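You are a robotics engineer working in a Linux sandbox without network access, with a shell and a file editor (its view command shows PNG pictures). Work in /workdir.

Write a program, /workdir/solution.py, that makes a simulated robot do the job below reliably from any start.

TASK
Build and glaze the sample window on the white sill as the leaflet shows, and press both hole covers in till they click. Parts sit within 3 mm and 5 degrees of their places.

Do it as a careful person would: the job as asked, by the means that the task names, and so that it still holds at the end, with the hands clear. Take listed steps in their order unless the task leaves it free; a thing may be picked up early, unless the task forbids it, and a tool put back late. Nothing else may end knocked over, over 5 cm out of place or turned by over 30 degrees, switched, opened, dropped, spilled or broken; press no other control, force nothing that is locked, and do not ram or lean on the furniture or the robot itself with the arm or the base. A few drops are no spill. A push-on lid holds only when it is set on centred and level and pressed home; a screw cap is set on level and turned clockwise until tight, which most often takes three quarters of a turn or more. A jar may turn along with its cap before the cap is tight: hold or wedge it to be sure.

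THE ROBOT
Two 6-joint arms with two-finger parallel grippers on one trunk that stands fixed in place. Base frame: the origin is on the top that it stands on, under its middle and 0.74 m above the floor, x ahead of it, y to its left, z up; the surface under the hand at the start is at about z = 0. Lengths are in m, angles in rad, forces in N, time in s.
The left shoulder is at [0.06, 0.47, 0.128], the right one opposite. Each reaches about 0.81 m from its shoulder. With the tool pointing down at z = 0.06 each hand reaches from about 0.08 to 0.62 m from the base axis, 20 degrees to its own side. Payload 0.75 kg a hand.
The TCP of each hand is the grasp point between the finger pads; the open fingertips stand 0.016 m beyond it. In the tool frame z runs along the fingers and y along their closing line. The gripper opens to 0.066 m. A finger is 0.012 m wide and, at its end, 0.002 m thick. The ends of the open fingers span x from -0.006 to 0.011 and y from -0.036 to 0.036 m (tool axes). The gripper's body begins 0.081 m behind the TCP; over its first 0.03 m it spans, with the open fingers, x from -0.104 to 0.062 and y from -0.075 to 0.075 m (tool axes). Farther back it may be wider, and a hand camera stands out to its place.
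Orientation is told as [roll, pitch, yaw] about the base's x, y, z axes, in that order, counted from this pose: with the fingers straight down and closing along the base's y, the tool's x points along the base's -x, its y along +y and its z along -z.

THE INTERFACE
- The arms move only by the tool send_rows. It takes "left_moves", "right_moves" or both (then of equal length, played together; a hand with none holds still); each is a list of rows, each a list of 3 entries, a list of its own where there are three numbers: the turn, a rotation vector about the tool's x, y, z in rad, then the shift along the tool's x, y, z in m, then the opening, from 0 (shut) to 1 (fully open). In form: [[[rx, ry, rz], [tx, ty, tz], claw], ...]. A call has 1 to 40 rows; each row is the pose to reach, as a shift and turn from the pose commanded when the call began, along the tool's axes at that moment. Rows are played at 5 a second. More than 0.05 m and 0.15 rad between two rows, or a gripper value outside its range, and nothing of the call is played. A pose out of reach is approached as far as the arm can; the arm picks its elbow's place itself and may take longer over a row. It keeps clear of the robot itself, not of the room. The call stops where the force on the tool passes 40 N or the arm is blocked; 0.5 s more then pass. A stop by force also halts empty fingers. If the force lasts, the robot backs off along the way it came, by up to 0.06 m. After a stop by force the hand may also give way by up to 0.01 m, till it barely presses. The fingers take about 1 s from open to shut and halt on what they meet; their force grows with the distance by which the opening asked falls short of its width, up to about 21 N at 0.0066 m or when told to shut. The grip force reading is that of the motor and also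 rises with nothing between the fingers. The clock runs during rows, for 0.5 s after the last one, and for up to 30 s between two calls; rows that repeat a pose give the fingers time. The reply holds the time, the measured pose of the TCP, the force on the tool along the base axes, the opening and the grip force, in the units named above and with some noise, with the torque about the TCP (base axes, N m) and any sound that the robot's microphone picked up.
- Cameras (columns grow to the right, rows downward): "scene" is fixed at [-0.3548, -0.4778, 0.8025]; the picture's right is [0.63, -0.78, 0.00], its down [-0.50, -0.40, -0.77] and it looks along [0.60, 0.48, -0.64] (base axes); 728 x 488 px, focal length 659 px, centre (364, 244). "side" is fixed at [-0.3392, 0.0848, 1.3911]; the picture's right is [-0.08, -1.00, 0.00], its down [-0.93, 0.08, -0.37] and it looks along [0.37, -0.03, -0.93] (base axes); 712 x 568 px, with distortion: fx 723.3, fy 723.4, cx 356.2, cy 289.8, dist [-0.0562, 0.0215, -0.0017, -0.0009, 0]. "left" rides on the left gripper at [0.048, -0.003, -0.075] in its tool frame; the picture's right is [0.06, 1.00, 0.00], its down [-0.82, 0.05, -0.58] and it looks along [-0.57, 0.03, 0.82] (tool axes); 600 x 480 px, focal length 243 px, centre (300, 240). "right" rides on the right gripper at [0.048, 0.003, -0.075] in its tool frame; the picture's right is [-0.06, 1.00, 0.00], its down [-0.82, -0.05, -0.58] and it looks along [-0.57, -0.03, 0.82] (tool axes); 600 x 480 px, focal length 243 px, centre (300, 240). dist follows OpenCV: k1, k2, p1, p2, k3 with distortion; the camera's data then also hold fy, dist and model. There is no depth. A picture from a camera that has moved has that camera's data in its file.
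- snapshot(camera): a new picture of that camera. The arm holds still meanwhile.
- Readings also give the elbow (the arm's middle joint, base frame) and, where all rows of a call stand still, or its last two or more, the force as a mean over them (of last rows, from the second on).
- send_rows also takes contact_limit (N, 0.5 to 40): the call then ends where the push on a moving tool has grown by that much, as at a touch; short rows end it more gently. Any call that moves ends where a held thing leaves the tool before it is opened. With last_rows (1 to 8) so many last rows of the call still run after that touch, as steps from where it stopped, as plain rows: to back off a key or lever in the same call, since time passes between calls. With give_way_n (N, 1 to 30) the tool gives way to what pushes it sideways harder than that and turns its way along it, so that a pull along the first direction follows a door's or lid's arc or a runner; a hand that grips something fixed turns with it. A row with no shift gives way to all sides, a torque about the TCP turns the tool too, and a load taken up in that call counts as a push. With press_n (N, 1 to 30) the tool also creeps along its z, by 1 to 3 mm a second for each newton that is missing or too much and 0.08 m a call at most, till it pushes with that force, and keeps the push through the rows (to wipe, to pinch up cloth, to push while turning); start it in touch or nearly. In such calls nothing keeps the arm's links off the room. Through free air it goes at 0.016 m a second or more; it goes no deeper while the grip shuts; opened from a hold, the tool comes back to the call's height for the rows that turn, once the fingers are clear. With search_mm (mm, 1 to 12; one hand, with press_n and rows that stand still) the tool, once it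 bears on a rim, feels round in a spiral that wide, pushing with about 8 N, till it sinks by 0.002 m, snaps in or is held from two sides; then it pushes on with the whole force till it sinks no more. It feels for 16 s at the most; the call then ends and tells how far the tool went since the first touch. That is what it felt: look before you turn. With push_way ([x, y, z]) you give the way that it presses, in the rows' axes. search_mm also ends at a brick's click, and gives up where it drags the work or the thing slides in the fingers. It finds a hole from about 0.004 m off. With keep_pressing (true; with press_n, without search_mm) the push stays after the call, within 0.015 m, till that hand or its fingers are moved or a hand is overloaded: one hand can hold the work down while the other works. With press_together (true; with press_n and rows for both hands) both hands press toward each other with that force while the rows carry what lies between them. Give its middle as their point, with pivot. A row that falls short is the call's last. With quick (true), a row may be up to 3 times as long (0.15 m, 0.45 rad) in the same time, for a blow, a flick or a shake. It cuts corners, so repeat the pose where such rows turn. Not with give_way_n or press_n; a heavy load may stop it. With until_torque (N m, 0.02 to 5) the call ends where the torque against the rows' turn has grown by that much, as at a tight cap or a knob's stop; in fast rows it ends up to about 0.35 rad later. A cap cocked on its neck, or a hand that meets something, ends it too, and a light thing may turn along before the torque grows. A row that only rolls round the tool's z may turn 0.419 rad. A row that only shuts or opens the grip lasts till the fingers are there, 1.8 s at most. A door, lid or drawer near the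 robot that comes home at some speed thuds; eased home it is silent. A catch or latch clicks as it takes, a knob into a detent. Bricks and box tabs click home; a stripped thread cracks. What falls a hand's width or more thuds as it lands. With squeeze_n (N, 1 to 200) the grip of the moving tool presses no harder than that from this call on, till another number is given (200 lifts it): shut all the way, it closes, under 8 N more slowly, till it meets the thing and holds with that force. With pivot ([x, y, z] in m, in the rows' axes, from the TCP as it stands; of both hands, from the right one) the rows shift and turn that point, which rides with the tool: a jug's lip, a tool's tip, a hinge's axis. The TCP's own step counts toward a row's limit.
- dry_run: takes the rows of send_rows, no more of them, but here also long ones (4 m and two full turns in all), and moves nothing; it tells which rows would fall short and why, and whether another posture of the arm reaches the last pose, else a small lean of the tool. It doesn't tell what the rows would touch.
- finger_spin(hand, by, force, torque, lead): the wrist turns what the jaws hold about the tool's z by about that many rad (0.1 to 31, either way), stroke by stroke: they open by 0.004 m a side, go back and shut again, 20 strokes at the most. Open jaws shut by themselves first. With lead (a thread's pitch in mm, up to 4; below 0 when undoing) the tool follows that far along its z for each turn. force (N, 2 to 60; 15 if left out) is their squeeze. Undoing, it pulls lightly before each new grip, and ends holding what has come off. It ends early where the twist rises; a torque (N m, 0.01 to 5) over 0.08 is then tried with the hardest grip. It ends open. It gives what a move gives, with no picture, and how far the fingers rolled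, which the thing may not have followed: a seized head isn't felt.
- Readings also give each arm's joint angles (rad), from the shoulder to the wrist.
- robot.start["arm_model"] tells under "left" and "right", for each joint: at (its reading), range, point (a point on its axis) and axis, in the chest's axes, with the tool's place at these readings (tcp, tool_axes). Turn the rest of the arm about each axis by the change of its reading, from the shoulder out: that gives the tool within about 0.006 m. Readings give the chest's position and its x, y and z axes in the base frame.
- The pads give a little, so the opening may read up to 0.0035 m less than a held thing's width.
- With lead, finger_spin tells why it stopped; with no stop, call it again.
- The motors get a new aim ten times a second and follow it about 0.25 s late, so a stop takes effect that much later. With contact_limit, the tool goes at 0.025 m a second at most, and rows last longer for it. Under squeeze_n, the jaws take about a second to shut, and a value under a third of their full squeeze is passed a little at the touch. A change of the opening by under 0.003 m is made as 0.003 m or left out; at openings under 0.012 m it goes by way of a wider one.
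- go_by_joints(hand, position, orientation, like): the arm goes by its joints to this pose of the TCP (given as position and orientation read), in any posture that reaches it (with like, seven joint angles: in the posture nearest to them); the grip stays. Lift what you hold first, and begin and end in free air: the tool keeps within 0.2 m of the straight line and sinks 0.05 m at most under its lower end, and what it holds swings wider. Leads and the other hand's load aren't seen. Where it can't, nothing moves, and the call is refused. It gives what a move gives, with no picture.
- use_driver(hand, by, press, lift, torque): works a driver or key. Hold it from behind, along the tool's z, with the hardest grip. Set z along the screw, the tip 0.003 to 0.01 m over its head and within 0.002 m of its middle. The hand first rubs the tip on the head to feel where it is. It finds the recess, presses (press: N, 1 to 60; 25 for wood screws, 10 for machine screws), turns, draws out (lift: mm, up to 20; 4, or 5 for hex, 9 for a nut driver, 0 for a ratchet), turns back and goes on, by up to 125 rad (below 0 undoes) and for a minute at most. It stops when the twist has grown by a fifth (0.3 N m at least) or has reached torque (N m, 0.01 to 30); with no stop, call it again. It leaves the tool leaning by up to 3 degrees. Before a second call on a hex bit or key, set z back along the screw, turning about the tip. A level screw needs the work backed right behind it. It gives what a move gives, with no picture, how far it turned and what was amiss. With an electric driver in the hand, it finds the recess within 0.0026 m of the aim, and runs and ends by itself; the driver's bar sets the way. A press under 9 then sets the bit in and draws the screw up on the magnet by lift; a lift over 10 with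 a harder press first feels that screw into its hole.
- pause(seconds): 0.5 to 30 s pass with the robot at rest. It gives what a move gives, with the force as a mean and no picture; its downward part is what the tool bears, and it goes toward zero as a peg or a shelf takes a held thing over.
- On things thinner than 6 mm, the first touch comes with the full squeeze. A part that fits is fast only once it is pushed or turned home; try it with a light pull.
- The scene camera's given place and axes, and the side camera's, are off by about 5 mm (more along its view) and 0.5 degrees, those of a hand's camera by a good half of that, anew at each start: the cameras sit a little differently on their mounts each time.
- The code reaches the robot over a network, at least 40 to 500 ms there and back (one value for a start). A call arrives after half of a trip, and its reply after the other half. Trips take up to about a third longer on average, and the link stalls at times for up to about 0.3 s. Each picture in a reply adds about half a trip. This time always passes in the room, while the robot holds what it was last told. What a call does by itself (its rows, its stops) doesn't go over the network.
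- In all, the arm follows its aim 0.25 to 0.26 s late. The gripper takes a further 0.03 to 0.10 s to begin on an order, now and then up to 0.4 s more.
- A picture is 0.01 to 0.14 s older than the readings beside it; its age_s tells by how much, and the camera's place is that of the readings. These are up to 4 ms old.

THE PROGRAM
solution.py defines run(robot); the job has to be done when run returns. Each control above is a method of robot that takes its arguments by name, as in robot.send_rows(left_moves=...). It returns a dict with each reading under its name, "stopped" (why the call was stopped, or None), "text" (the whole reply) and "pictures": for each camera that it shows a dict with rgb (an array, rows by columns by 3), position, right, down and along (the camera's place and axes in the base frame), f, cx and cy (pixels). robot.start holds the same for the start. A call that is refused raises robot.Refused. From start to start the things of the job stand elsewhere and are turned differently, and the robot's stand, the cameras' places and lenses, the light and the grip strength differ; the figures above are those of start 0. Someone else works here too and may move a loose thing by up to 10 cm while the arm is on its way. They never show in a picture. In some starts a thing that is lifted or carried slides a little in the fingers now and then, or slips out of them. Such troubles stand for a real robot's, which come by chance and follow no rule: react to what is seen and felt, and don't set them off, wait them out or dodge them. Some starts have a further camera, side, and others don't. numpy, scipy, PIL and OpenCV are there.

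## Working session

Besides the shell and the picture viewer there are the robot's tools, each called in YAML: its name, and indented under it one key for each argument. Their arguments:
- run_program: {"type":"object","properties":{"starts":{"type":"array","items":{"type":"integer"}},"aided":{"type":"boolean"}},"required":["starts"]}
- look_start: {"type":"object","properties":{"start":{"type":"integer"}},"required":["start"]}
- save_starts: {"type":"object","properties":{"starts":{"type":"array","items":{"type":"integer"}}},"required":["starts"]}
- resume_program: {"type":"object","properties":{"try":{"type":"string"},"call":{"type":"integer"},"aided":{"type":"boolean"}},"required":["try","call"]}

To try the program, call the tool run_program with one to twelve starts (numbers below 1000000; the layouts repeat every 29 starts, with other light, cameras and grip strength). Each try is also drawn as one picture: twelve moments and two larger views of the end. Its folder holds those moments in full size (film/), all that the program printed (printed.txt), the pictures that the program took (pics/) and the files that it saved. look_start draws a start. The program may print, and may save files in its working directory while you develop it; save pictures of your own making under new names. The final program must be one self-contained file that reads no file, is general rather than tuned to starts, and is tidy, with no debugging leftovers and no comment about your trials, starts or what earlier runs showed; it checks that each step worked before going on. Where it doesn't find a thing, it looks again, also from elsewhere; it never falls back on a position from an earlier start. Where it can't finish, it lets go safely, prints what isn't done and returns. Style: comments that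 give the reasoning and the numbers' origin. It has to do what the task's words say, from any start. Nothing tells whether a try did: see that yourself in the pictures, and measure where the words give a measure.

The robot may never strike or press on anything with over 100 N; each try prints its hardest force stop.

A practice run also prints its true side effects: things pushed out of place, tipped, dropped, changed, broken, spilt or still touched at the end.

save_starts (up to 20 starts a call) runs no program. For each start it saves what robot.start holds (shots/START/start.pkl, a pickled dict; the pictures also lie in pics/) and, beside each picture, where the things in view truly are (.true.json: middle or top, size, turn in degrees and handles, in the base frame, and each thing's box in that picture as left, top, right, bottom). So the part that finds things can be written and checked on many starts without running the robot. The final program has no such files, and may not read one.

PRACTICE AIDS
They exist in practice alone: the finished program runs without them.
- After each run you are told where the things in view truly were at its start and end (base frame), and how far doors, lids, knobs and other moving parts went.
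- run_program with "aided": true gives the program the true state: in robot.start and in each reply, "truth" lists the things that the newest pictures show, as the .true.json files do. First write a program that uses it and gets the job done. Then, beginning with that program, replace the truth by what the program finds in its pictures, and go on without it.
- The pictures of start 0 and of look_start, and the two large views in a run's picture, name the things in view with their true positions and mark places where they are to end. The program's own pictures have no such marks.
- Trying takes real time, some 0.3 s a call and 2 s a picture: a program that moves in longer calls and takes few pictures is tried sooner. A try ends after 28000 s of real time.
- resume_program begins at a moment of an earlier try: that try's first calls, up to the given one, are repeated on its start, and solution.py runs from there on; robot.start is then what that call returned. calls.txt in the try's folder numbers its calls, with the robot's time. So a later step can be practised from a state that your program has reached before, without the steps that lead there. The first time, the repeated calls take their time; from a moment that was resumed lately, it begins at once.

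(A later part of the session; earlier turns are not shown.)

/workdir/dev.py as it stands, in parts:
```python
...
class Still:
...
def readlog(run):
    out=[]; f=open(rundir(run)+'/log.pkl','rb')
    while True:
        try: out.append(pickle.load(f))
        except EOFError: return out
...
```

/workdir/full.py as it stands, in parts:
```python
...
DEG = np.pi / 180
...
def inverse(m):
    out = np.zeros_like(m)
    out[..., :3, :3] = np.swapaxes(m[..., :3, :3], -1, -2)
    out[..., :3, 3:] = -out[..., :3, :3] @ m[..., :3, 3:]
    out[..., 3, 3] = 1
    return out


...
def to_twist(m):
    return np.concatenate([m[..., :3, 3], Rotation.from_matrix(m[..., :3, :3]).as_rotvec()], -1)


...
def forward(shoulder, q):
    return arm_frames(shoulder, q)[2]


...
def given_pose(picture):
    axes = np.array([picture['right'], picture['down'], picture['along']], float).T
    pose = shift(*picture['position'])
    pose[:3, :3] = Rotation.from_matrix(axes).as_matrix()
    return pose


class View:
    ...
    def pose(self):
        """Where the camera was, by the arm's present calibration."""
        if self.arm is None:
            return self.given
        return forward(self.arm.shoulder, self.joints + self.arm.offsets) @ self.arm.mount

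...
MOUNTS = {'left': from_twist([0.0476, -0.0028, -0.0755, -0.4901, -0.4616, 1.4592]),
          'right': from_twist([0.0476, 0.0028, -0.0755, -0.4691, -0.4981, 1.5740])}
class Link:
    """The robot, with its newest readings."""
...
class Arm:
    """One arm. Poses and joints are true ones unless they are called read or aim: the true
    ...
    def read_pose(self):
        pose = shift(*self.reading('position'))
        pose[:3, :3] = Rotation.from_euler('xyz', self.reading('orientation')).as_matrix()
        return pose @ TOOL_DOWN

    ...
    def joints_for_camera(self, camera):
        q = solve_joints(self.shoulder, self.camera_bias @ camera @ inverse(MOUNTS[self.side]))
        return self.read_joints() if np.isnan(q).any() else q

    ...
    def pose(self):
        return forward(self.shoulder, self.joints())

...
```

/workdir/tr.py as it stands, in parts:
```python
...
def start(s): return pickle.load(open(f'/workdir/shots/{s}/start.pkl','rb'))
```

View /workdir/v/a.png

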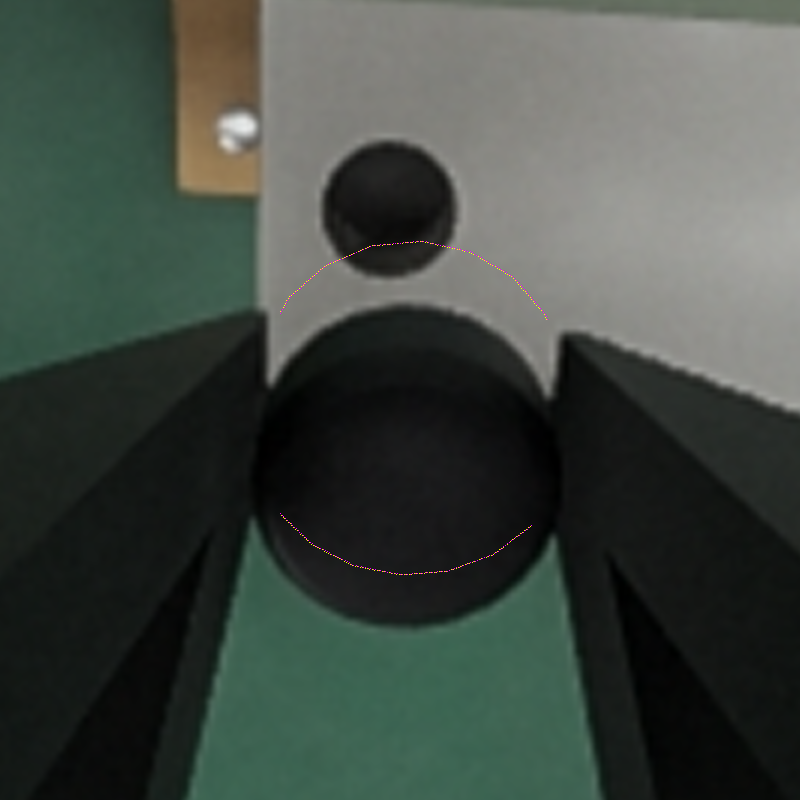

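```bash
cd /workdir && cat > cb.py <<'E'
import sys,dev,numpy as np,glob
import full
from full import *
np.set_printoptions(precision=1,suppress=True,linewidth=200)
S=np.array([1e3]*3+[1/DEG]*3)
def check(d,verbose=False):
    L=dev.readlog(d); start=dict(L[0][2])
    if not start.get('pictures') or 'arm_model' not in start or len(start['pictures'])<2: return
    robot=dev.Still(start); link=Link(robot); arms={s:Arm(link,s) for s in('left','right')}; out={s:[] for s in arms}; ages={s:[] for s in arms}
    for n,(nm,k,r) in enumerate(L[1:],1):
        if 'left_position' in r: link.readings=r
        if nm=='snapshot' and k['camera'] in arms:
            a=arms[k['camera']]; p=r['pictures'][k['camera']]
            e=(forward(a.shoulder,a.joints_for_camera(given_pose(p)))-a.pose())[:3,3]*1e3; out[a.side].append(e)
            if verbose and n%9==0: print(n,a.side,e,a.pose()[:3,3]*1e3,'left_position' in r)
    print(d[-13:],' | '.join('%s bias %s err %s sd %s'%(s[0],arms[s].camera_bias[:3,3]*1e3,np.median(out[s],0),np.std(out[s],0)) for s in arms if out[s]))
if __name__=='__main__':
    check('/workdir/runs/053_start2087',True)
    for d in sorted(glob.glob('/workdir/runs/05[03]*/log.pkl')+glob.glob('/workdir/runs/04[0-7]*/log.pkl')): check(d[:-8])
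E
python cb.py 2>&1 | cut -c1-200 | tail -60
```

```text
936 left [4.1 0.2 0.2] [296.4 250.3 188.9] False
945 left [3.7 0.2 0.5] [297.  249.5 210.9] False
954 left [ 3.5 -0.2 -0.4] [295.5 250.6 201.7] False
1026 left [ 4.   0.5 -0.1] [300.7 250.7 188. ] False
1035 left [3.9 0.2 0.6] [300.1 249.6 208.3] False
1044 left [ 3.9  0.7 -0.2] [295.4 250.4 204. ] False
1053 left [3.8 0.4 0.3] [293.9 252.5 227.6] False
1089 right [-0.4 -0.5 -0.5] [  90.6 -328.4   73.3] False
1098 right [ 0.1 -0.   0.1] [ 293.6 -111.5  219.3] False
053_start2087 l bias [2.3 0.3 2.2] err [3.7 0.3 0.1] sd [1.5 1.  0.6] | r bias [ 0.3  0.7 -0.8] err [0.  0.1 0. ] sd [0.2 0.2 0.3]
/040_start101 l bias [ 0.  -0.3  0.5] err [-0.2  0.1 -0.2] sd [0.2 0.2 0.3] | r bias [ 0.5 -0.7 -0.8] err [ 0.1 -0.   0. ] sd [0.2 0.2 0.3]
/040_start102 l bias [0.2 0.2 0.6] err [-0.   0.1 -0.1] sd [0.2 0.3 0.3] | r bias [ 0.5  0.1 -0.7] err [-0.1 -0.2 -0.1] sd [0.2 0.2 0.4]
/040_start103 l bias [-0.  -0.5  0.6] err [-0.1 -0.1 -0.1] sd [0.2 0.2 0.3] | r bias [ 0.3 -0.6 -0.8] err [ 0.1  0.  -0.1] sd [0.2 0.2 0.4]
/040_start104 l bias [-0.2  0.4  1. ] err [-0.  -0.1  0.3] sd [0.2 0.2 0.2] | r bias [-0.4  0.9 -0.8] err [0.  0.2 0.1] sd [0.2 0.2 0.2]
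/040_start105 l bias [-0.3  0.   0.6] err [ 0. -0. -0.] sd [0.2 0.2 0.2] | r bias [-0.6 -0.3 -0.6] err [ 0.1 -0.3  0.1] sd [0.2 0.2 0.2]
/040_start106 l bias [-0.1  0.3  0.6] err [ 0.2  0.1 -0. ] sd [0.2 0.2 0.3] | r bias [-0.6  0.3 -0.7] err [-0.1 -0.1 -0.1] sd [0.2 0.2 0.3]
/040_start107 l bias [-0.6  0.1  0.5] err [-0.2  0.4 -0.2] sd [0.2 0.2 0.2] | r bias [-0.6 -0.6 -1. ] err [-0.   0.1  0. ] sd [0.2 0.2 0.3]
/040_start108 l bias [-0.5  0.3  0.7] err [-0.2  0.2 -0. ] sd [0.2 0.2 0.4] | r bias [-0.9  0.2 -1. ] err [-0.   0.1 -0.1] sd [0.2 0.2 0.3]
/040_start109 l bias [-0.5 -0.3  0.9] err [-0.2 -0.1  0.1] sd [0.2 0.2 0.4] | r bias [-0.6 -0.6 -0.9] err [-0. -0.  0.] sd [0.3 0.3 0.4]
s/040_start36 l bias [ 0.1 -0.4  0.7] err [ 0.3 -0.  -0. ] sd [0.2 0.2 0.2] | r bias [-0.4 -0.7 -1. ] err [-0.   0.1 -0.1] sd [0.2 0.2 0.2]
s/040_start38 l bias [-0.3  0.5  0.4] err [-0.2  0.1 -0.3] sd [0.2 0.2 0.4] | r bias [-0.2  0.9 -0.9] err [ 0.1  0.1 -0. ] sd [0.2 0.2 0.3]
s/040_start43 l bias [-0.6  0.2  0.7] err [-0.1  0.3 -0.1] sd [0.2 0.2 0.4] | r bias [-1.2 -0.4 -1.3] err [-0.3 -0.  -0.2] sd [0.2 0.2 0.4]
/041_start110 l bias [ 0.2 -0.4  0.8] err [0.2 0.  0. ] sd [0.2 0.2 0.3] | r bias [ 0.3 -0.7 -1.2] err [ 0.1  0.2 -0.2] sd [0.2 0.2 0.5]
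/041_start111 l bias [-0.6 -0.   0.8] err [-0.2  0.1 -0. ] sd [0.2 0.2 0.3] | r bias [-0.9 -0.4 -0.9] err [-0.   0.1  0.1] sd [0.2 0.3 0.3]
/041_start112 l bias [ 0.2 -0.1  0.8] err [-0.2  0.2  0. ] sd [0.2 0.2 0.3] | r bias [ 0.8 -0.4 -1.3] err [ 0.   0.1 -0.2] sd [0.2 0.2 0.3]
/041_start113 l bias [-0.1  0.5  0.6] err [ 0.1  0.1 -0.1] sd [0.2 0.2 0.3] | r bias [-0.5  0.6 -0.7] err [-0.1 -0.1  0.1] sd [0.3 0.2 0.2]
/041_start114 l bias [ 0.3 -0.3  0.7] err [ 0.1  0.  -0. ] sd [0.2 0.2 0.3] | r bias [ 0.7 -0.9 -1.3] err [ 0.1 -0.3 -0.3] sd [0.2 0.2 0.3]
/041_start115 l bias [ 0.1 -0.3  0.6] err [-0.2  0.   0.1] sd [0.2 0.2 0.3] | r bias [ 0.3 -0.4 -0.6] err [-0.1  0.1  0.1] sd [0.2 0.2 0.3]
/041_start116 l bias [-0.3  0.1  0.8] err [ 0.2  0.  -0. ] sd [0.2 0.2 0.2] | r bias [-1.1 -0.3 -1. ] err [-0.2 -0.1  0.1] sd [0.2 0.2 0.2]
/041_start117 l bias [0.1 0.2 0.7] err [-0.1 -0.2 -0. ] sd [0.2 0.2 0.3] | r bias [ 0.4  0.6 -1.1] err [-0. -0. -0.] sd [0.2 0.2 0.3]
/041_start118 l bias [0.1 0.5 0.6] err [-0.2  0.2 -0. ] sd [0.2 0.2 0.3] | r bias [ 0.6  0.4 -0.8] err [ 0.1 -0.1 -0.1] sd [0.2 0.2 0.4]
/041_start119 l bias [-0.3 -0.1  0.9] err [-0.   0.2  0.1] sd [0.2 0.2 0.2] | r bias [-0.7 -0.8 -0.9] err [-0.2 -0.   0.1] sd [0.2 0.2 0.2]
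/041_start120 l bias [-0.3  0.6  0.6] err [-0.2  0.3 -0. ] sd [0.2 0.2 0.3] | r bias [-0.4  0.5 -0.8] err [0. 0. 0.] sd [0.2 0.2 0.3]
/041_start121 l bias [0.3 0.4 0.4] err [-0.   0.2 -0.2] sd [0.2 0.2 0.2] | r bias [ 0.7  0.3 -1.1] err [ 0.2  0.  -0.4] sd [0.2 0.2 0.2]
/042_start115 l bias [ 0.1 -0.3  0.6] err [-0.2  0.   0. ] sd [0.2 0.2 0.2] | r bias [ 0.3 -0.4 -0.6] err [-0.1  0.   0.1] sd [0.2 0.2 0.2]
/042_start122 l bias [0.4 0.1 0.6] err [ 0.1  0.2 -0.2] sd [0.2 0.2 0.3] | r bias [ 0.9  0.4 -0.9] err [0.2 0.3 0.1] sd [0.2 0.2 0.3]
/042_start123 l bias [0.3 0.  0.4] err [ 0.1 -0.  -0.2] sd [0.2 0.2 0.4] | r bias [ 0.7  0.1 -0.5] err [0.2 0.1 0.1] sd [0.2 0.2 0.3]
/042_start124 l bias [0.6 0.2 1. ] err [0.2 0.1 0.1] sd [0.2 0.2 0.3] | r bias [ 0.9 -0.  -1.2] err [-0.1 -0.1 -0. ] sd [0.2 0.2 0.2]
/042_start125 l bias [ 0.1 -0.5  0.8] err [-0.2 -0.2 -0. ] sd [0.2 0.2 0.3] | r bias [ 0.9 -0.6 -1.1] err [ 0.2 -0.  -0. ] sd [0.3 0.2 0.3]
/042_start126 l bias [0.5 0.1 0.8] err [0.2 0.3 0. ] sd [0.2 0.2 0.3] | r bias [ 0.8 -0.1 -1.2] err [ 0.1  0.3 -0.3] sd [0.2 0.2 0.4]
/042_start127 l bias [-0.1 -0.2  0.6] err [ 0.3 -0.1 -0. ] sd [0.2 0.3 0.4] | r bias [-0.8 -0.4 -0.6] err [-0.1  0.   0.2] sd [0.2 0.2 0.4]
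/042_start128 l bias [ 0.1 -0.4  0.7] err [ 0.2 -0.   0. ] sd [0.2 0.2 0.2] | r bias [ 0.  -0.9 -1.1] err [ 0.1  0.  -0.1] sd [0.2 0.2 0.2]
/042_start129 l bias [ 0.  -0.4  0.5] err [-0.2 -0.  -0.1] sd [0.2 0.2 0.2] | r bias [ 0.6 -0.3 -0.6] err [0.2 0.3 0.1] sd [0.2 0.2 0.2]
/042_start130 l bias [0.  0.3 0.9] err [ 0.  -0.2  0. ] sd [0.2 0.3 0.4] | r bias [-0.1  1.  -1. ] err [0.1 0.1 0.1] sd [0.2 0.3 0.4]
/042_start131 l bias [ 0.3 -0.2  0.8] err [-0.1  0.1 -0. ] sd [0.2 0.2 0.2] | r bias [ 0.7 -0.4 -0.9] err [-0.1  0.1  0.1] sd [0.2 0.2 0.2]
/042_start132 l bias [-0.1 -0.3  0.8] err [-0.2  0.   0.1] sd [0.2 0.3 0.3] | r bias [ 0.4 -0.9 -1. ] err [ 0.3 -0.  -0.1] sd [0.2 0.2 0.4]
/047_start140 l bias [-0.  -0.1  0.8] err [0.2 0.  0.1] sd [0.2 0.2 0.3] | r bias [-0.3 -0.2 -0.8] err [ 0.1  0.3 -0.2] sd [0.2 0.2 0.2]
/047_start141 l bias [-0.  -0.2  0.5] err [-0.1  0.1 -0.1] sd [0.2 0.2 0.2] | r bias [ 0.2 -0.8 -0.8] err [-0.1 -0.1 -0.1] sd [0.2 0.2 0.2]
/047_start142 l bias [-0.3 -0.1  0.7] err [ 0.  0. -0.] sd [0.2 0.2 0.4] | r bias [-0.7 -0.4 -0.6] err [-0.1 -0.   0.2] sd [0.2 0.2 0.4]
/047_start143 l bias [0.5 0.1 0.7] err [ 0.   0.  -0.1] sd [0.2 0.2 0.3] | r bias [ 1.1  0.3 -1.2] err [ 0.2  0.1 -0.2] sd [0.2 0.2 0.3]
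/047_start144 l bias [-0.3  0.1  0.7] err [ 0.2  0.  -0. ] sd [0.2 0.2 0.3] | r bias [-0.7  0.1 -0.7] err [0.2 0.1 0.2] sd [0.2 0.2 0.4]
047_start2080 l bias [0.4 0.1 0.6] err [ 0.  -0.  -0.1] sd [0.2 0.2 0.3] | r bias [ 1.   0.2 -1. ] err [0.2 0.1 0. ] sd [0.2 0.2 0.3]
/050_start145 l bias [-0.3  0.6  0.5] err [ 0.1  0.2 -0.2] sd [0.2 0.2 0.3] | r bias [-0.8  0.6 -1.4] err [-0.1  0.  -0.4] sd [0.2 0.3 0.3]
/050_start146 l bias [1.1 0.3 1.5] err [ 1.1  0.2 -0.1] sd [0.8 0.8 0.5] | r bias [ 0.2  0.7 -1. ] err [ 0.2 -0.  -0. ] sd [0.2 0.2 0.5]
/050_start147 l bias [-0.2 -0.4  0.7] err [ 0.2 -0.2  0. ] sd [0.2 0.2 0.3] | r bias [-0.8 -0.6 -0.8] err [-0.2  0.1  0.1] sd [0.2 0.2 0.3]
/050_start148 l bias [0.3 0.1 0.7] err [ 0.   0.  -0.1] sd [0.2 0.2 0.2] | r bias [ 0.7  0.5 -1.3] err [-0.   0.1 -0.1] sd [0.2 0.2 0.2]
/050_start149 l bias [ 0.4 -0.3  0.6] err [ 0.2  0.1 -0.2] sd [0.2 0.2 0.3] | r bias [ 0.9 -0.8 -1.4] err [ 0.2 -0.1 -0.2] sd [0.2 0.2 0.3]
/050_start150 l bias [ 0.5 -0.   0.5] err [ 0.1  0.1 -0.2] sd [0.2 0.2 0.4] | r bias [ 0.7 -0.6 -0.8] err [ 0.  -0.3  0.1] sd [0.2 0.2 0.4]
053_start2082 l bias [ 0.2 -0.1  0.5] err [-0.   0.2 -0.2] sd [0.2 0.2 0.4] | r bias [ 0.6 -0.6 -1.1] err [ 0.  -0.1 -0.1] sd [0.3 0.2 0.4]
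053_start2087 l bias [2.3 0.3 2.2] err [3.7 0.3 0.1] sd [1.5 1.  0.6] | r bias [ 0.3  0.7 -0.8] err [0.  0.1 0. ] sd [0.2 0.2 0.3]
```

```bash
cd /workdir && cat > cb2.py <<'E'
import sys,dev,numpy as np,glob
import full
from full import *
np.set_printoptions(precision=2,suppress=True,linewidth=220)
S=np.array([1e3]*3+[1/DEG]*3)
def check(d,side,verbose=False):
    L=dev.readlog(d); start=dict(L[0][2])
    robot=dev.Still(start); link=Link(robot); a=Arm(link,side)
    R=[a.read_pose()]; C=[given_pose(start['pictures'][side])]; N=[0]
    for n,(nm,k,r) in enumerate(L[1:],1):
        if 'left_position' in r: link.readings=r
        if nm=='snapshot' and k['camera']==side: R.append(a.read_pose()); C.append(given_pose(r['pictures'][side])); N.append(n)
    R=np.array(R); C=np.array(C); seen=C@inverse(MOUNTS[side])
    tw=to_twist(inverse(R)@seen)*S; db=(R-seen)[:,:3,3]*1e3
    A=np.concatenate([np.tile(np.eye(3),(len(R),1,1)),R[:,:3,:3]],2).reshape(-1,6); x=np.linalg.lstsq(A,db.ravel(),rcond=None)[0]
    print(d[-13:],side[0],'base',x[:3],'tool',x[3:],'res',(db.ravel()-A@x).reshape(-1,3).std(0),'rot',tw[:,3:].mean(0),tw[:,3:].std(0),'first',db[0],'chest',np.array(start['chest position'])*1e3)
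    if verbose:
        for i in range(0,12): print('  ',N[i],'base',db[i],'tool',tw[i])
for d,s in (('053_start2087','left'),('050_start146','left')): check('/workdir/runs/'+d,s,True)
for d in ('053_start2087','050_start146','053_start2082','050_start145','050_start147','050_start148','050_start149','042_start125'):
    for s in('left','right'): check('/workdir/runs/'+d,s)
E
python cb2.py 2>&1 | cut -c1-230
```

```text
053_start2087 l base [0.26 0.29 0.67] tool [-1.94  0.18 -1.44] res [0.2  0.21 0.43] rot [0.   0.   0.03] [0.06 0.06 0.05] first [2.29 0.34 2.18] chest [ -0.2  -0.1 128. ]
   0 base [2.29 0.34 2.18] tool [ 2.26 -0.36  2.2  -0.03  0.03 -0.01]
   3 base [2.11 0.42 2.21] tool [ 2.13 -0.42  2.19 -0.02  0.06 -0.01]
   5 base [ 0.35 -1.91  1.57] tool [ 1.21 -0.32  2.16 -0.02  0.06  0.01]
   7 base [ 0.39 -1.02  2.54] tool [ 1.82 -0.11  2.08 -0.01 -0.04 -0.02]
   9 base [1.68 0.95 2.99] tool [ 2.97 -0.46  1.89 -0.06 -0.06  0.09]
   11 base [0.1  2.18 1.83] tool [ 2.23  0.07  1.77  0.03 -0.04 -0.24]
   14 base [-1.96  1.24  1.59] tool [1.87 0.19 2.09 0.01 0.04 0.02]
   16 base [-1.15  1.9   2.04] tool [ 2.25  0.06  2.    0.02 -0.1   0.11]
   18 base [2.04 0.34 1.84] tool [ 2.09 -0.65  1.69 -0.07 -0.05  0.06]
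   20 base [2.32 0.52 2.07] tool [ 2.33 -0.54  2.06 -0.03 -0.02  0.04]
   22 base [2.18 0.11 2.32] tool [ 2.06 -0.67  2.33 -0.05  0.    0.03]
   24 base [2.48 0.57 1.89] tool [ 2.43 -0.56  1.96 -0.02 -0.06  0.03]
/050_start146 l base [0.02 0.37 0.48] tool [-1.05  0.08 -1.06] res [0.23 0.24 0.42] rot [-0.03  0.01 -0.02] [0.09 0.09 0.07] first [1.1  0.29 1.47] chest [ -0.2  -0.1 127.9]
   0 base [1.1  0.29 1.47] tool [ 1.08 -0.31  1.48 -0.07 -0.08 -0.  ]
   3 base [0.88 0.28 1.34] tool [ 0.88 -0.28  1.34 -0.03 -0.17 -0.01]
   5 base [ 0.09 -1.08  1.01] tool [ 0.64 -0.1   1.33 -0.08  0.02  0.04]
   7 base [ 0.23 -0.17  2.28] tool [ 0.92 -0.22  2.09 -0.2  -0.21 -0.35]
   9 base [0.47 0.65 1.83] tool [ 1.36 -0.53  1.36 -0.03 -0.07 -0.04]
   11 base [0.26 0.79 0.99] tool [ 0.83  0.25  0.96 -0.08  0.07 -0.17]
   14 base [-1.46  1.18  0.87] tool [ 1.58  0.35  1.29 -0.01  0.14  0.07]
   16 base [-0.32  1.53  1.67] tool [ 1.51  0.57  1.62  0.09 -0.01  0.02]
   18 base [1.16 0.25 1.37] tool [ 1.22 -0.49  1.25 -0.08 -0.05 -0.05]
   20 base [1.14 0.49 1.36] tool [ 1.15 -0.5   1.34  0.01 -0.1   0.03]
   22 base [1.19 0.02 0.95] tool [ 1.14 -0.35  0.95 -0.08 -0.08 -0.06]
   24 base [0.82 0.71 1.44] tool [ 0.8  -0.72  1.44 -0.04 -0.1  -0.  ]
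053_start2087 l base [0.26 0.29 0.67] tool [-1.94  0.18 -1.44] res [0.2  0.21 0.43] rot [0.   0.   0.03] [0.06 0.06 0.05] first [2.29 0.34 2.18] chest [ -0.2  -0.1 128. ]
053_start2087 r base [ 0.42  0.65 -1.22] tool [ 0.06 -0.   -0.42] res [0.17 0.16 0.29] rot [-0.02  0.01  0.03] [0.04 0.07 0.08] first [ 0.33  0.68 -0.84] chest [ -0.2  -0.1 128. ]
/050_start146 l base [0.02 0.37 0.48] tool [-1.05  0.08 -1.06] res [0.23 0.24 0.42] rot [-0.03  0.01 -0.02] [0.09 0.09 0.07] first [1.1  0.29 1.47] chest [ -0.2  -0.1 127.9]
/050_start146 r base [ 0.03  0.73 -1.1 ] tool [ 0.03 -0.08 -0.28] res [0.17 0.2  0.44] rot [ 0.01  0.   -0.01] [0.07 0.08 0.05] first [ 0.24  0.69 -0.97] chest [ -0.2  -0.1 127.9]
053_start2082 l base [ 0.21 -0.31  0.52] tool [ 0.02  0.11 -0.28] res [0.19 0.21 0.4 ] rot [-0.02 -0.01  0.04] [0.08 0.08 0.05] first [ 0.17 -0.12  0.53] chest [ -0.   -0.1 128.1]
053_start2082 r base [ 0.66 -0.53 -1.24] tool [ 0.07 -0.06 -0.25] res [0.27 0.24 0.37] rot [-0.02 -0.01  0.05] [0.07 0.08 0.05] first [ 0.58 -0.62 -1.13] chest [ -0.   -0.1 128.1]
/050_start145 l base [-0.37  0.36  0.96] tool [0.01 0.08 0.17] res [0.2  0.2  0.35] rot [-0.01 -0.    0.06] [0.05 0.06 0.06] first [-0.3   0.58  0.54] chest [  0.1  -0.  128. ]
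/050_start145 r base [-0.69  0.56 -1.64] tool [ 0.02 -0.01 -0.65] res [0.2  0.27 0.33] rot [0.01 0.02 0.06] [0.05 0.06 0.04] first [-0.78  0.58 -1.39] chest [  0.1  -0.  128. ]
/050_start147 l base [-0.41 -0.28  0.58] tool [ 0.02  0.06 -0.17] res [0.17 0.18 0.3 ] rot [-0.02 -0.01  0.07] [0.06 0.05 0.07] first [-0.19 -0.44  0.7 ] chest [ -0.1  -0.2 128. ]
/050_start147 r base [-0.64 -0.57 -1.07] tool [-0.02 -0.04 -0.18] res [0.17 0.19 0.29] rot [-0.02  0.01  0.05] [0.06 0.06 0.05] first [-0.83 -0.55 -0.85] chest [ -0.1  -0.2 128. ]
/050_start148 l base [0.34 0.1  0.54] tool [ 0.01  0.09 -0.28] res [0.19 0.16 0.2 ] rot [-0.    0.02  0.01] [0.08 0.09 0.04] first [0.34 0.12 0.71] chest [ -0.1  -0.1 128. ]
/050_start148 r base [ 0.75  0.4  -1.45] tool [ 0.04 -0.07 -0.3 ] res [0.15 0.16 0.22] rot [-0.05 -0.02  0.01] [0.07 0.09 0.05] first [ 0.69  0.5  -1.32] chest [ -0.1  -0.1 128. ]
/050_start149 l base [ 0.33 -0.41  0.54] tool [ 0.04 -0.   -0.32] res [0.18 0.21 0.3 ] rot [-0.03  0.01 -0.05] [0.06 0.07 0.07] first [ 0.44 -0.29  0.58] chest [ -0.1  -0.2 128.1]
/050_start149 r base [ 0.73 -0.69 -1.47] tool [-0.01 -0.05 -0.37] res [0.18 0.23 0.27] rot [-0.   -0.02 -0.03] [0.08 0.07 0.04] first [ 0.89 -0.81 -1.41] chest [ -0.1  -0.2 128.1]
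/042_start125 l base [ 0.32 -0.33  0.63] tool [ 0.04  0.01 -0.24] res [0.2  0.24 0.33] rot [-0.01  0.01 -0.02] [0.08 0.05 0.07] first [ 0.07 -0.53  0.82] chest [ -0.1   0.2 127.9]
/042_start125 r base [ 0.75 -0.6  -1.35] tool [ 0.01 -0.02 -0.31] res [0.24 0.21 0.33] rot [-0.01 -0.01 -0.04] [0.05 0.05 0.08] first [ 0.86 -0.64 -1.12] chest [ -0.1   0.2 127.9]
```

```bash
cd /workdir && ls && ls src && wc -l src/* && cmp solution.py old/solution_052.py && cat from.json && cat dev.py
```

```text
__pycache__
a1.py
a2.py
a3.py
b1.py
b1b.py
b2.py
b3.py
b4.py
b5.py
base.py
bund.py
c1.py
cal0.py
cb.py
cb2.py
cf.py
cf2.py
cs.py
cv.py
d1.py
d2.py
d3.py
d4.py
d5.py
dev.py
drops.json
drops3.json
e1.py
e2.py
e3.py
e4.py
e5.py
e6.py
e7.py
ed.py
ef.py
ex0.py
f1.py
fp1.py
fp2.py
fp3.py
fp4.py
fp5.py
fp6.py
from.json
full.py
g1.py
g2.py
g3.py
g4.py
g5.py
g6.py
g7.py
g8.py
geo.py
h0.py
h1.py
h2.py
h3.py
h4.py
h5.py
k0.py
k1.py
l3.py
l4.py
l5.py
l6.py
lag.py
lag2.py
lg.py
m1.py
m2.py
mon.py
msill.py
old
p1.py
pics
q1.py
q2.py
q3.py
q4.py
r1.py
r2.py
rp.py
runs
shots
show.sh
sillfit.pkl
sillfit2.pkl
sim.py
sm.sh
solution.py
sp.sh
spy.py
src
st.py
st2.py
st3.py
start0
sv.py
sv2.py
t1.py
t2.py
t3.py
t4.py
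t5.py
tr.py
u1.py
u2.py
u3.py
u4.py
v
w1.py
w2.py
w3.py
w4.py
x1.py
x2.py
x3.py
x4.py
x5.py
x6.py
x7.py
x8.py
x9.py
y1.py
y2.py
y3.py
z1.json
z1.py
z2.json
z2.py
10_geom.py
20_shapes.py
30_vision.py
40_arm.py
50_room.py
60_calib.py
65_find.py
70_survey.py
80_plan.py
85_places.py
90_hands.py
95_job.py
   163 src/10_geom.py
   257 src/20_shapes.py
   306 src/30_vision.py
   198 src/40_arm.py
   318 src/50_room.py
   109 src/60_calib.py
   290 src/65_find.py
   137 src/70_survey.py
   275 src/80_plan.py
    39 src/85_places.py
   408 src/90_hands.py
   100 src/95_job.py
  2600 total
null
import glob, os, pickle, signal, time, sys, numpy as np, cv2
np.set_printoptions(precision=2,suppress=True,linewidth=200)
def source(upto='99'):
    return ''.join(open(f).read() for f in sorted(glob.glob('/workdir/src/*.py')) if os.path.basename(f)[:2]<=upto)
def load(g,upto='99'):
    for f in sorted(glob.glob('/workdir/src/*.py')):
        if os.path.basename(f)[:2]<=upto: exec(compile(open(f).read(),f,'exec'),g)
class Refused(Exception): pass
class Still:
    Refused=Refused
    def __init__(s,start): s.start=start
def draw(g,view,camera,shape,pose,im=None,sc=1,col=(255,0,255),blockers=()):
    if im is None: im=cv2.resize(view.rgb[...,::-1],None,fx=sc,fy=sc,interpolation=cv2.INTER_CUBIC)
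    _,uv,_=g['edge_samples'](view,camera,shape,pose,blockers,spacing=2.5/sc); q=((uv+.5)*sc-.5).round().astype(int); im[q[:,1],q[:,0]]=col
    return im
def build(upto='99'):
    open('/workdir/full.py','w').write(source(upto))
def pack(r):
    r=dict(r)
    if r.get('pictures'): r['pictures']={k:{**c,'rgb':cv2.imencode('.png',np.asarray(c['rgb']),[cv2.IMWRITE_PNG_COMPRESSION,1])[1]} for k,c in r['pictures'].items()}
    return r
def unpack(r):
    r=dict(r)
    if r.get('pictures'): r['pictures']={k:{**c,'rgb':cv2.imdecode(c['rgb'],1)} for k,c in r['pictures'].items()}
    return r
def alarm(*a): raise End('dev alarm')
class Logged:
    def __init__(s,robot,n=0,limit=400,seconds=900):
        s.limit=limit; s.seconds=seconds; s.t0=time.time(); signal.signal(signal.SIGALRM,alarm); signal.alarm(int(seconds+900)); s.r=robot; s.start=robot.start; s.Refused=robot.Refused; s.f=open('log.pkl','wb'); s.n=n; s.put('start',{},robot.start); s.truth=robot.start.get('truth')
    def put(s,name,k,r): pickle.dump((name,k,pack(r)),s.f); s.f.flush()
    def __getattr__(s,name):
        if name.startswith('_'): raise AttributeError(name)
        def f(**k):
            s.n+=1
            if s.n>s.limit or time.time()-s.t0>s.seconds: raise End('dev limit: %d calls, %.0f s'%(s.n,time.time()-s.t0))
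            try: r=getattr(s.r,name)(**k)
            except s.Refused as e: s.put(name,k,{'refused':str(e)}); raise
            s.put(name,k,r)
            if name=='snapshot': s.truth=r.get('truth')
            return r
        return f
def rundir(run): return glob.glob('/workdir/runs/%03d_*'%run)[0] if isinstance(run,int) else run
def readlog(run):
    out=[]; f=open(rundir(run)+'/log.pkl','rb')
    while True:
        try: out.append(pickle.load(f))
        except EOFError: return out
class End(BaseException): pass
class Replay:
    Refused=Refused
    def __init__(s,run,n=0,stop=None):
        s.L=readlog(run); s.start=unpack(s.L[0][2]); s.n=n; s.stop=stop; s.truth=s.start.get('truth')
    def __getattr__(s,name):
        if name.startswith('_'): raise AttributeError(name)
        def f(**k):
            s.n+=1
            if s.n>=len(s.L) or s.n==s.stop: raise End('end of log at %d'%s.n)
            nm,kk,r=s.L[s.n]
            if nm!=name or set(k)!=set(kk): raise End('diverged at %d: %s %s for %s %s'%(s.n,name,list(k),nm,list(kk)))
            if 'refused' in r: raise Refused(r['refused'])
            if name=='snapshot': s.truth=r.get('truth')
            return unpack(r)
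        return f
def save(obj,path,mod):
    class P(pickle.Pickler):
        def persistent_id(s,o):
            if isinstance(o,(Logged,Replay,Still)): return 'robot'
            if isinstance(o,mod.Shape): return 'shape:'+o.name
        def reducer_override(s,o):
            if isinstance(o,mod.View): [vars(o).pop(k,0) for k in('classes','tone','_classes')]
            return NotImplemented
    with open(path,'wb') as f: P(f).dump(obj)
def restore(path,robot,mod):
    shapes={v.name:v for v in vars(mod).values() if isinstance(v,mod.Shape)}
    class U(pickle.Unpickler):
        def persistent_load(s,p): return robot if p=='robot' else shapes[p[6:]]
    return U(open(path,'rb')).load()
def stub(module):
    build(); open('/workdir/solution.py','w').write("import sys\nsys.path.insert(0,'/workdir')\nfrom %s import run\n"%module)
NAMES={'frame spigot':'SPIGOT','white window stile':'STILE','white window mullion':'MULLION','blue setting block':'BLOCK','green tinted pane':'GREEN_PANE','blue tinted pane':'BLUE_PANE','white head rail':'RAIL','black hole cover':'COVER'}
def truth(mod,things):
    out=[]
    for t in things:
        if t['name'] in NAMES:
            sh=getattr(mod,NAMES[t['name']]); out.append((sh,mod.shift(*t['centre'])@mod.turn(2,t['yaw']*mod.DEG)@mod.shift(*-sh.middle)))
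    return out
```

```bash
cd /workdir && cat src/40_arm.py
```

```text
# ---------------------------------------------------------------------------
# The arms
# ---------------------------------------------------------------------------

FULL_GAP = 0.066
PAD = np.array([3.5, 0, 10]) * MM       # the middle of the pads' contact, in the tool frame
TIPS = np.array([3.5, 0, 16.3]) * MM    # and of the shut fingertips
# The hand cameras' nominal places in the tool frame, as the start pictures give them.
MOUNTS = {'left': from_twist([0.0476, -0.0028, -0.0755, -0.4901, -0.4616, 1.4592]),
          'right': from_twist([0.0476, 0.0028, -0.0755, -0.4691, -0.4981, 1.5740])}


class Link:
    """The robot, with its newest readings."""

    def __init__(self, robot):
        self.robot, self.readings = robot, robot.start
        self.clicks = 0     # how many have been heard so far

    def call(self, name, **arguments):
        try:
            reply = getattr(self.robot, name)(**arguments)
        except self.robot.Refused as refusal:
            raise Trouble(f'{name} was refused: {refusal}') from refusal
        if 'left_position' in reply:
            self.readings = reply
        self.clicks += bool(re.search('snap|click', str(reply.get('heard'))))
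        return reply


class Arm:
    """One arm. Poses and joints are true ones unless they are called read or aim: the true
    joints are the read ones plus offsets, which calibration finds."""

    def __init__(self, link, side):
        self.link, self.side = link, side
        start = link.robot.start
        self.shoulder = np.add(start['chest position'], start['arm_model'][side]['point'][1]).round(3)
        self.offsets = np.zeros(6)
        self.mount = MOUNTS[side]
        # A picture's camera place differs from the tool's reading by a fixed shift.
        seen = given_pose(start['pictures'][side]) @ inverse(MOUNTS[side])
        self.camera_bias = shift(*(self.read_pose() - seen)[:3, 3])
        self.start_afresh()
        self.opening = FULL_GAP
        self.holding = None

    def start_afresh(self):
        """At the start and after a stop, the robot aims at where the hand is read."""
        self.aim = self.read_joints()
        self.lag = np.zeros(6)      # by how much the joints would rest behind the aim without friction
        self.doubt = 10.0           # the variance of lag, in units of one move's scatter

    def reading(self, name):
        return self.link.readings[f'{self.side}_{name}']

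    @property
    def gap(self):
        return self.reading('finger_gap')

    def read_pose(self):
        pose = shift(*self.reading('position'))
        pose[:3, :3] = Rotation.from_euler('xyz', self.reading('orientation')).as_matrix()
        return pose @ TOOL_DOWN

    def read_joints(self):
        q = solve_joints(self.shoulder, self.read_pose())
        if np.isnan(q).any():       # fully stretched: the coarser joint readings will do
            q = np.array(self.reading('joint angles'))[[0, 1, 3, 4, 5, 6]]
            q = q * ([-1, 1, 1, -1, 1, -1] if self.side == 'left' else 1)
        return q

    def joints_for_camera(self, camera):
        q = solve_joints(self.shoulder, self.camera_bias @ camera @ inverse(MOUNTS[self.side]))
        return self.read_joints() if np.isnan(q).any() else q

    def joints(self):
        return self.read_joints() + self.offsets

    def pose(self):
        return forward(self.shoulder, self.joints())

    def solve(self, tool):
        return solve_joints(self.shoulder, tool)

    def longest_slide(self):
        """How far the held part could slide down before it leaves the pads."""
        tool, thing = self.pose(), self.holding
        return apply(tool @ thing.in_hand, thing.shape.corners)[:, 2].max() - apply(tool, PAD)[2]

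    def look(self):
        return View(self.link.call('snapshot', camera=self.side)['pictures'][self.side], self)

    def dead_band(self):
        """How far each joint's aim must lead it before friction lets it move (rad), measured with
        small steps in free air. The shoulder's friction grows with its load, so with the reach."""
        reach = norm((apply(self.pose(), [0, 0, -HAND_LENGTH]) - self.shoulder)[:2])
        return np.array([2.6, max(30 * reach, 6.0), 7.0, 3.0, 3.6, 2.7]) * 1e-3

    def rows(self, aims):
        poses = inverse(forward(self.shoulder, self.aim)) @ forward(self.shoulder, aims)
        claw = float(np.clip(self.opening / FULL_GAP, 0, 1))
        return [[twist[3:].tolist(), twist[:3].tolist(), claw] for twist in to_twist(poses)]

    def in_steps(self, aims):
        """The aims, with more in between where a row would be longer than the robot allows
        (0.05 m, 0.15 rad): after a hard push the last aim lies far from where the hand is."""
        path = np.vstack([self.aim, aims])
        poses = forward(self.shoulder, path)
        steps = to_twist(inverse(poses[:-1]) @ poses[1:])
        counts = np.maximum(norm(steps[:, :3]) / 0.045, norm(steps[:, 3:]) / 0.14).astype(int) + 1
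        return np.vstack([np.linspace(a, b, count + 1)[1:] for a, b, count in zip(path, path[1:], counts)])

    def play(self, aims, free=True, **options):
        """Send rows of aimed joints; tells why the robot stopped, if it did.

        A move that ends free of touch tells the lag. Each move also scatters by about 0.6 mm,
        which must not be chased, so the lag is averaged over the moves in one posture."""
        aims = self.in_steps(aims)
        for first in range(0, len(aims), 40):
            part = aims[first:first + 40]
            expected = before = self.read_joints()
            reply = self.link.call('send_rows', **{f'{self.side}_moves': self.rows(part)}, **options)
            if reply['stopped'] or 'out of reach' in reply['text']:
                self.start_afresh()
                return reply['stopped'] or 'out of reach'
            self.aim, band = part[-1], self.dead_band()
            for rest in part - self.lag:
                expected = np.clip(expected, rest - band, rest + band)
            self.doubt += 0.2 + (norm(expected - before) / 0.15) ** 2
            if free:
                self.lag = self.lag + (expected - self.read_joints()) * self.doubt / (self.doubt + 1)
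                self.doubt /= self.doubt + 1
        return None

    def allowed(self, goal):
        """Whether the robot, which keeps its own distance from its foot, would go down to this
        pose. The aim leads the hand by some millimetres, so it is asked for a little more."""
        inward = self.shoulder[:2] - goal[:2, 3]
        if norm(inward) > 0.21:
            return True
        beyond = shift(*(inward / norm(inward) * 3 * MM), np.array([0.2, 0.1, -3 * MM]))
        over = self.solve(beyond @ goal) - self.offsets
        if np.isnan(over).any():
            return False
        aims = np.vstack([np.linspace(self.aim, over[0], 14)[1:], over[1:]])
        reply = self.link.call('dry_run', **{f'{self.side}_moves': self.rows(aims)})
        short = re.search(r'fall short: row ([\d, ]+)', reply['text'])
        return not short or str(len(aims)) not in re.findall(r'\d+', short.group(1))

    def follow(self, path, speed=0.03):
        """Move through these joints with at most speed metres a row, easing in and out."""
        path = np.vstack([self.aim, np.asarray(path) - self.offsets + self.lag])
        fine = np.vstack([np.linspace(a, b, 8, endpoint=False) for a, b in zip(path, path[1:])] + [path[-1]])
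        poses = forward(self.shoulder, fine)
        steps = to_twist(inverse(poses[:-1]) @ poses[1:])
        # A row may turn 0.15 rad; 0.12 leaves room for the bends between the fine steps.
        rows = np.maximum.reduce([norm(steps[:, :3]) / speed, norm(steps[:, 3:]) / 0.12,
                                  np.abs(np.diff(fine, axis=0)).max(1) / 0.12]) + 1e-6
        along = np.r_[0, np.cumsum(rows)]
        for count in range(1, 400):
            pace = np.minimum(np.minimum(np.arange(1, count + 1), np.arange(count, 0, -1)) / 2.5, 1)
            if pace.sum() >= along[-1]:
                break
        marks = np.cumsum(pace) / pace.sum() * along[-1]
        return self.play(np.stack([np.interp(marks, along, fine[:, j]) for j in range(6)], 1))

    def grip(self, opening):
        """Take the strain off the joints, so that the hand stays put, then move the fingers."""
        self.play([self.read_joints() + self.lag], free=False)
        self.opening = float(np.clip(opening, 0, FULL_GAP))
        self.play([self.aim], free=False)

    def glide(self, goal, pace=0.012, **options):
        """Straight to goal from where the hand has got to, with each joint's lag and dead band
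        made up for."""
        pose, q = self.pose(), self.joints()
        twist = to_twist(inverse(pose) @ goal)
        count = int(max(norm(twist[:3]) / pace, norm(twist[3:]) / 0.06)) + 1
        steps = self.solve(pose @ from_twist(np.linspace(0, twist, count + 1)[1:])) - q
        if np.isnan(steps).any() or np.abs(np.diff(steps, axis=0, prepend=0)).max() > 0.4:
            return 'out of reach'
        push = self.dead_band() * np.clip(steps / 0.002, -1, 1)
        return self.play(self.read_joints() + self.lag + steps + push, **options)

    def stir(self, goal, radius):
        """Sink slowly onto goal while circling. Joints that keep moving don't stick, so a chamfer
        can guide what is held under a light push."""
        share = np.arange(1, 41) / 40
        circle = radius * ramp(share, 1, 0.8) * np.exp(2j * np.pi * 6 * share)
        height = (self.pose() - goal)[2, 3] * ramp(share, 0.8, 0)
        steps = self.solve(shift(circle.real, circle.imag, height) @ goal) - self.joints()
        if np.isnan(steps).any() or np.abs(steps).max() > 0.4:
            return 'out of reach'
        push = self.dead_band() * np.clip(np.diff(steps, axis=0, prepend=0) / 0.0008, -1, 1)
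        return self.play(self.read_joints() + self.lag + steps + push, free=False)
```

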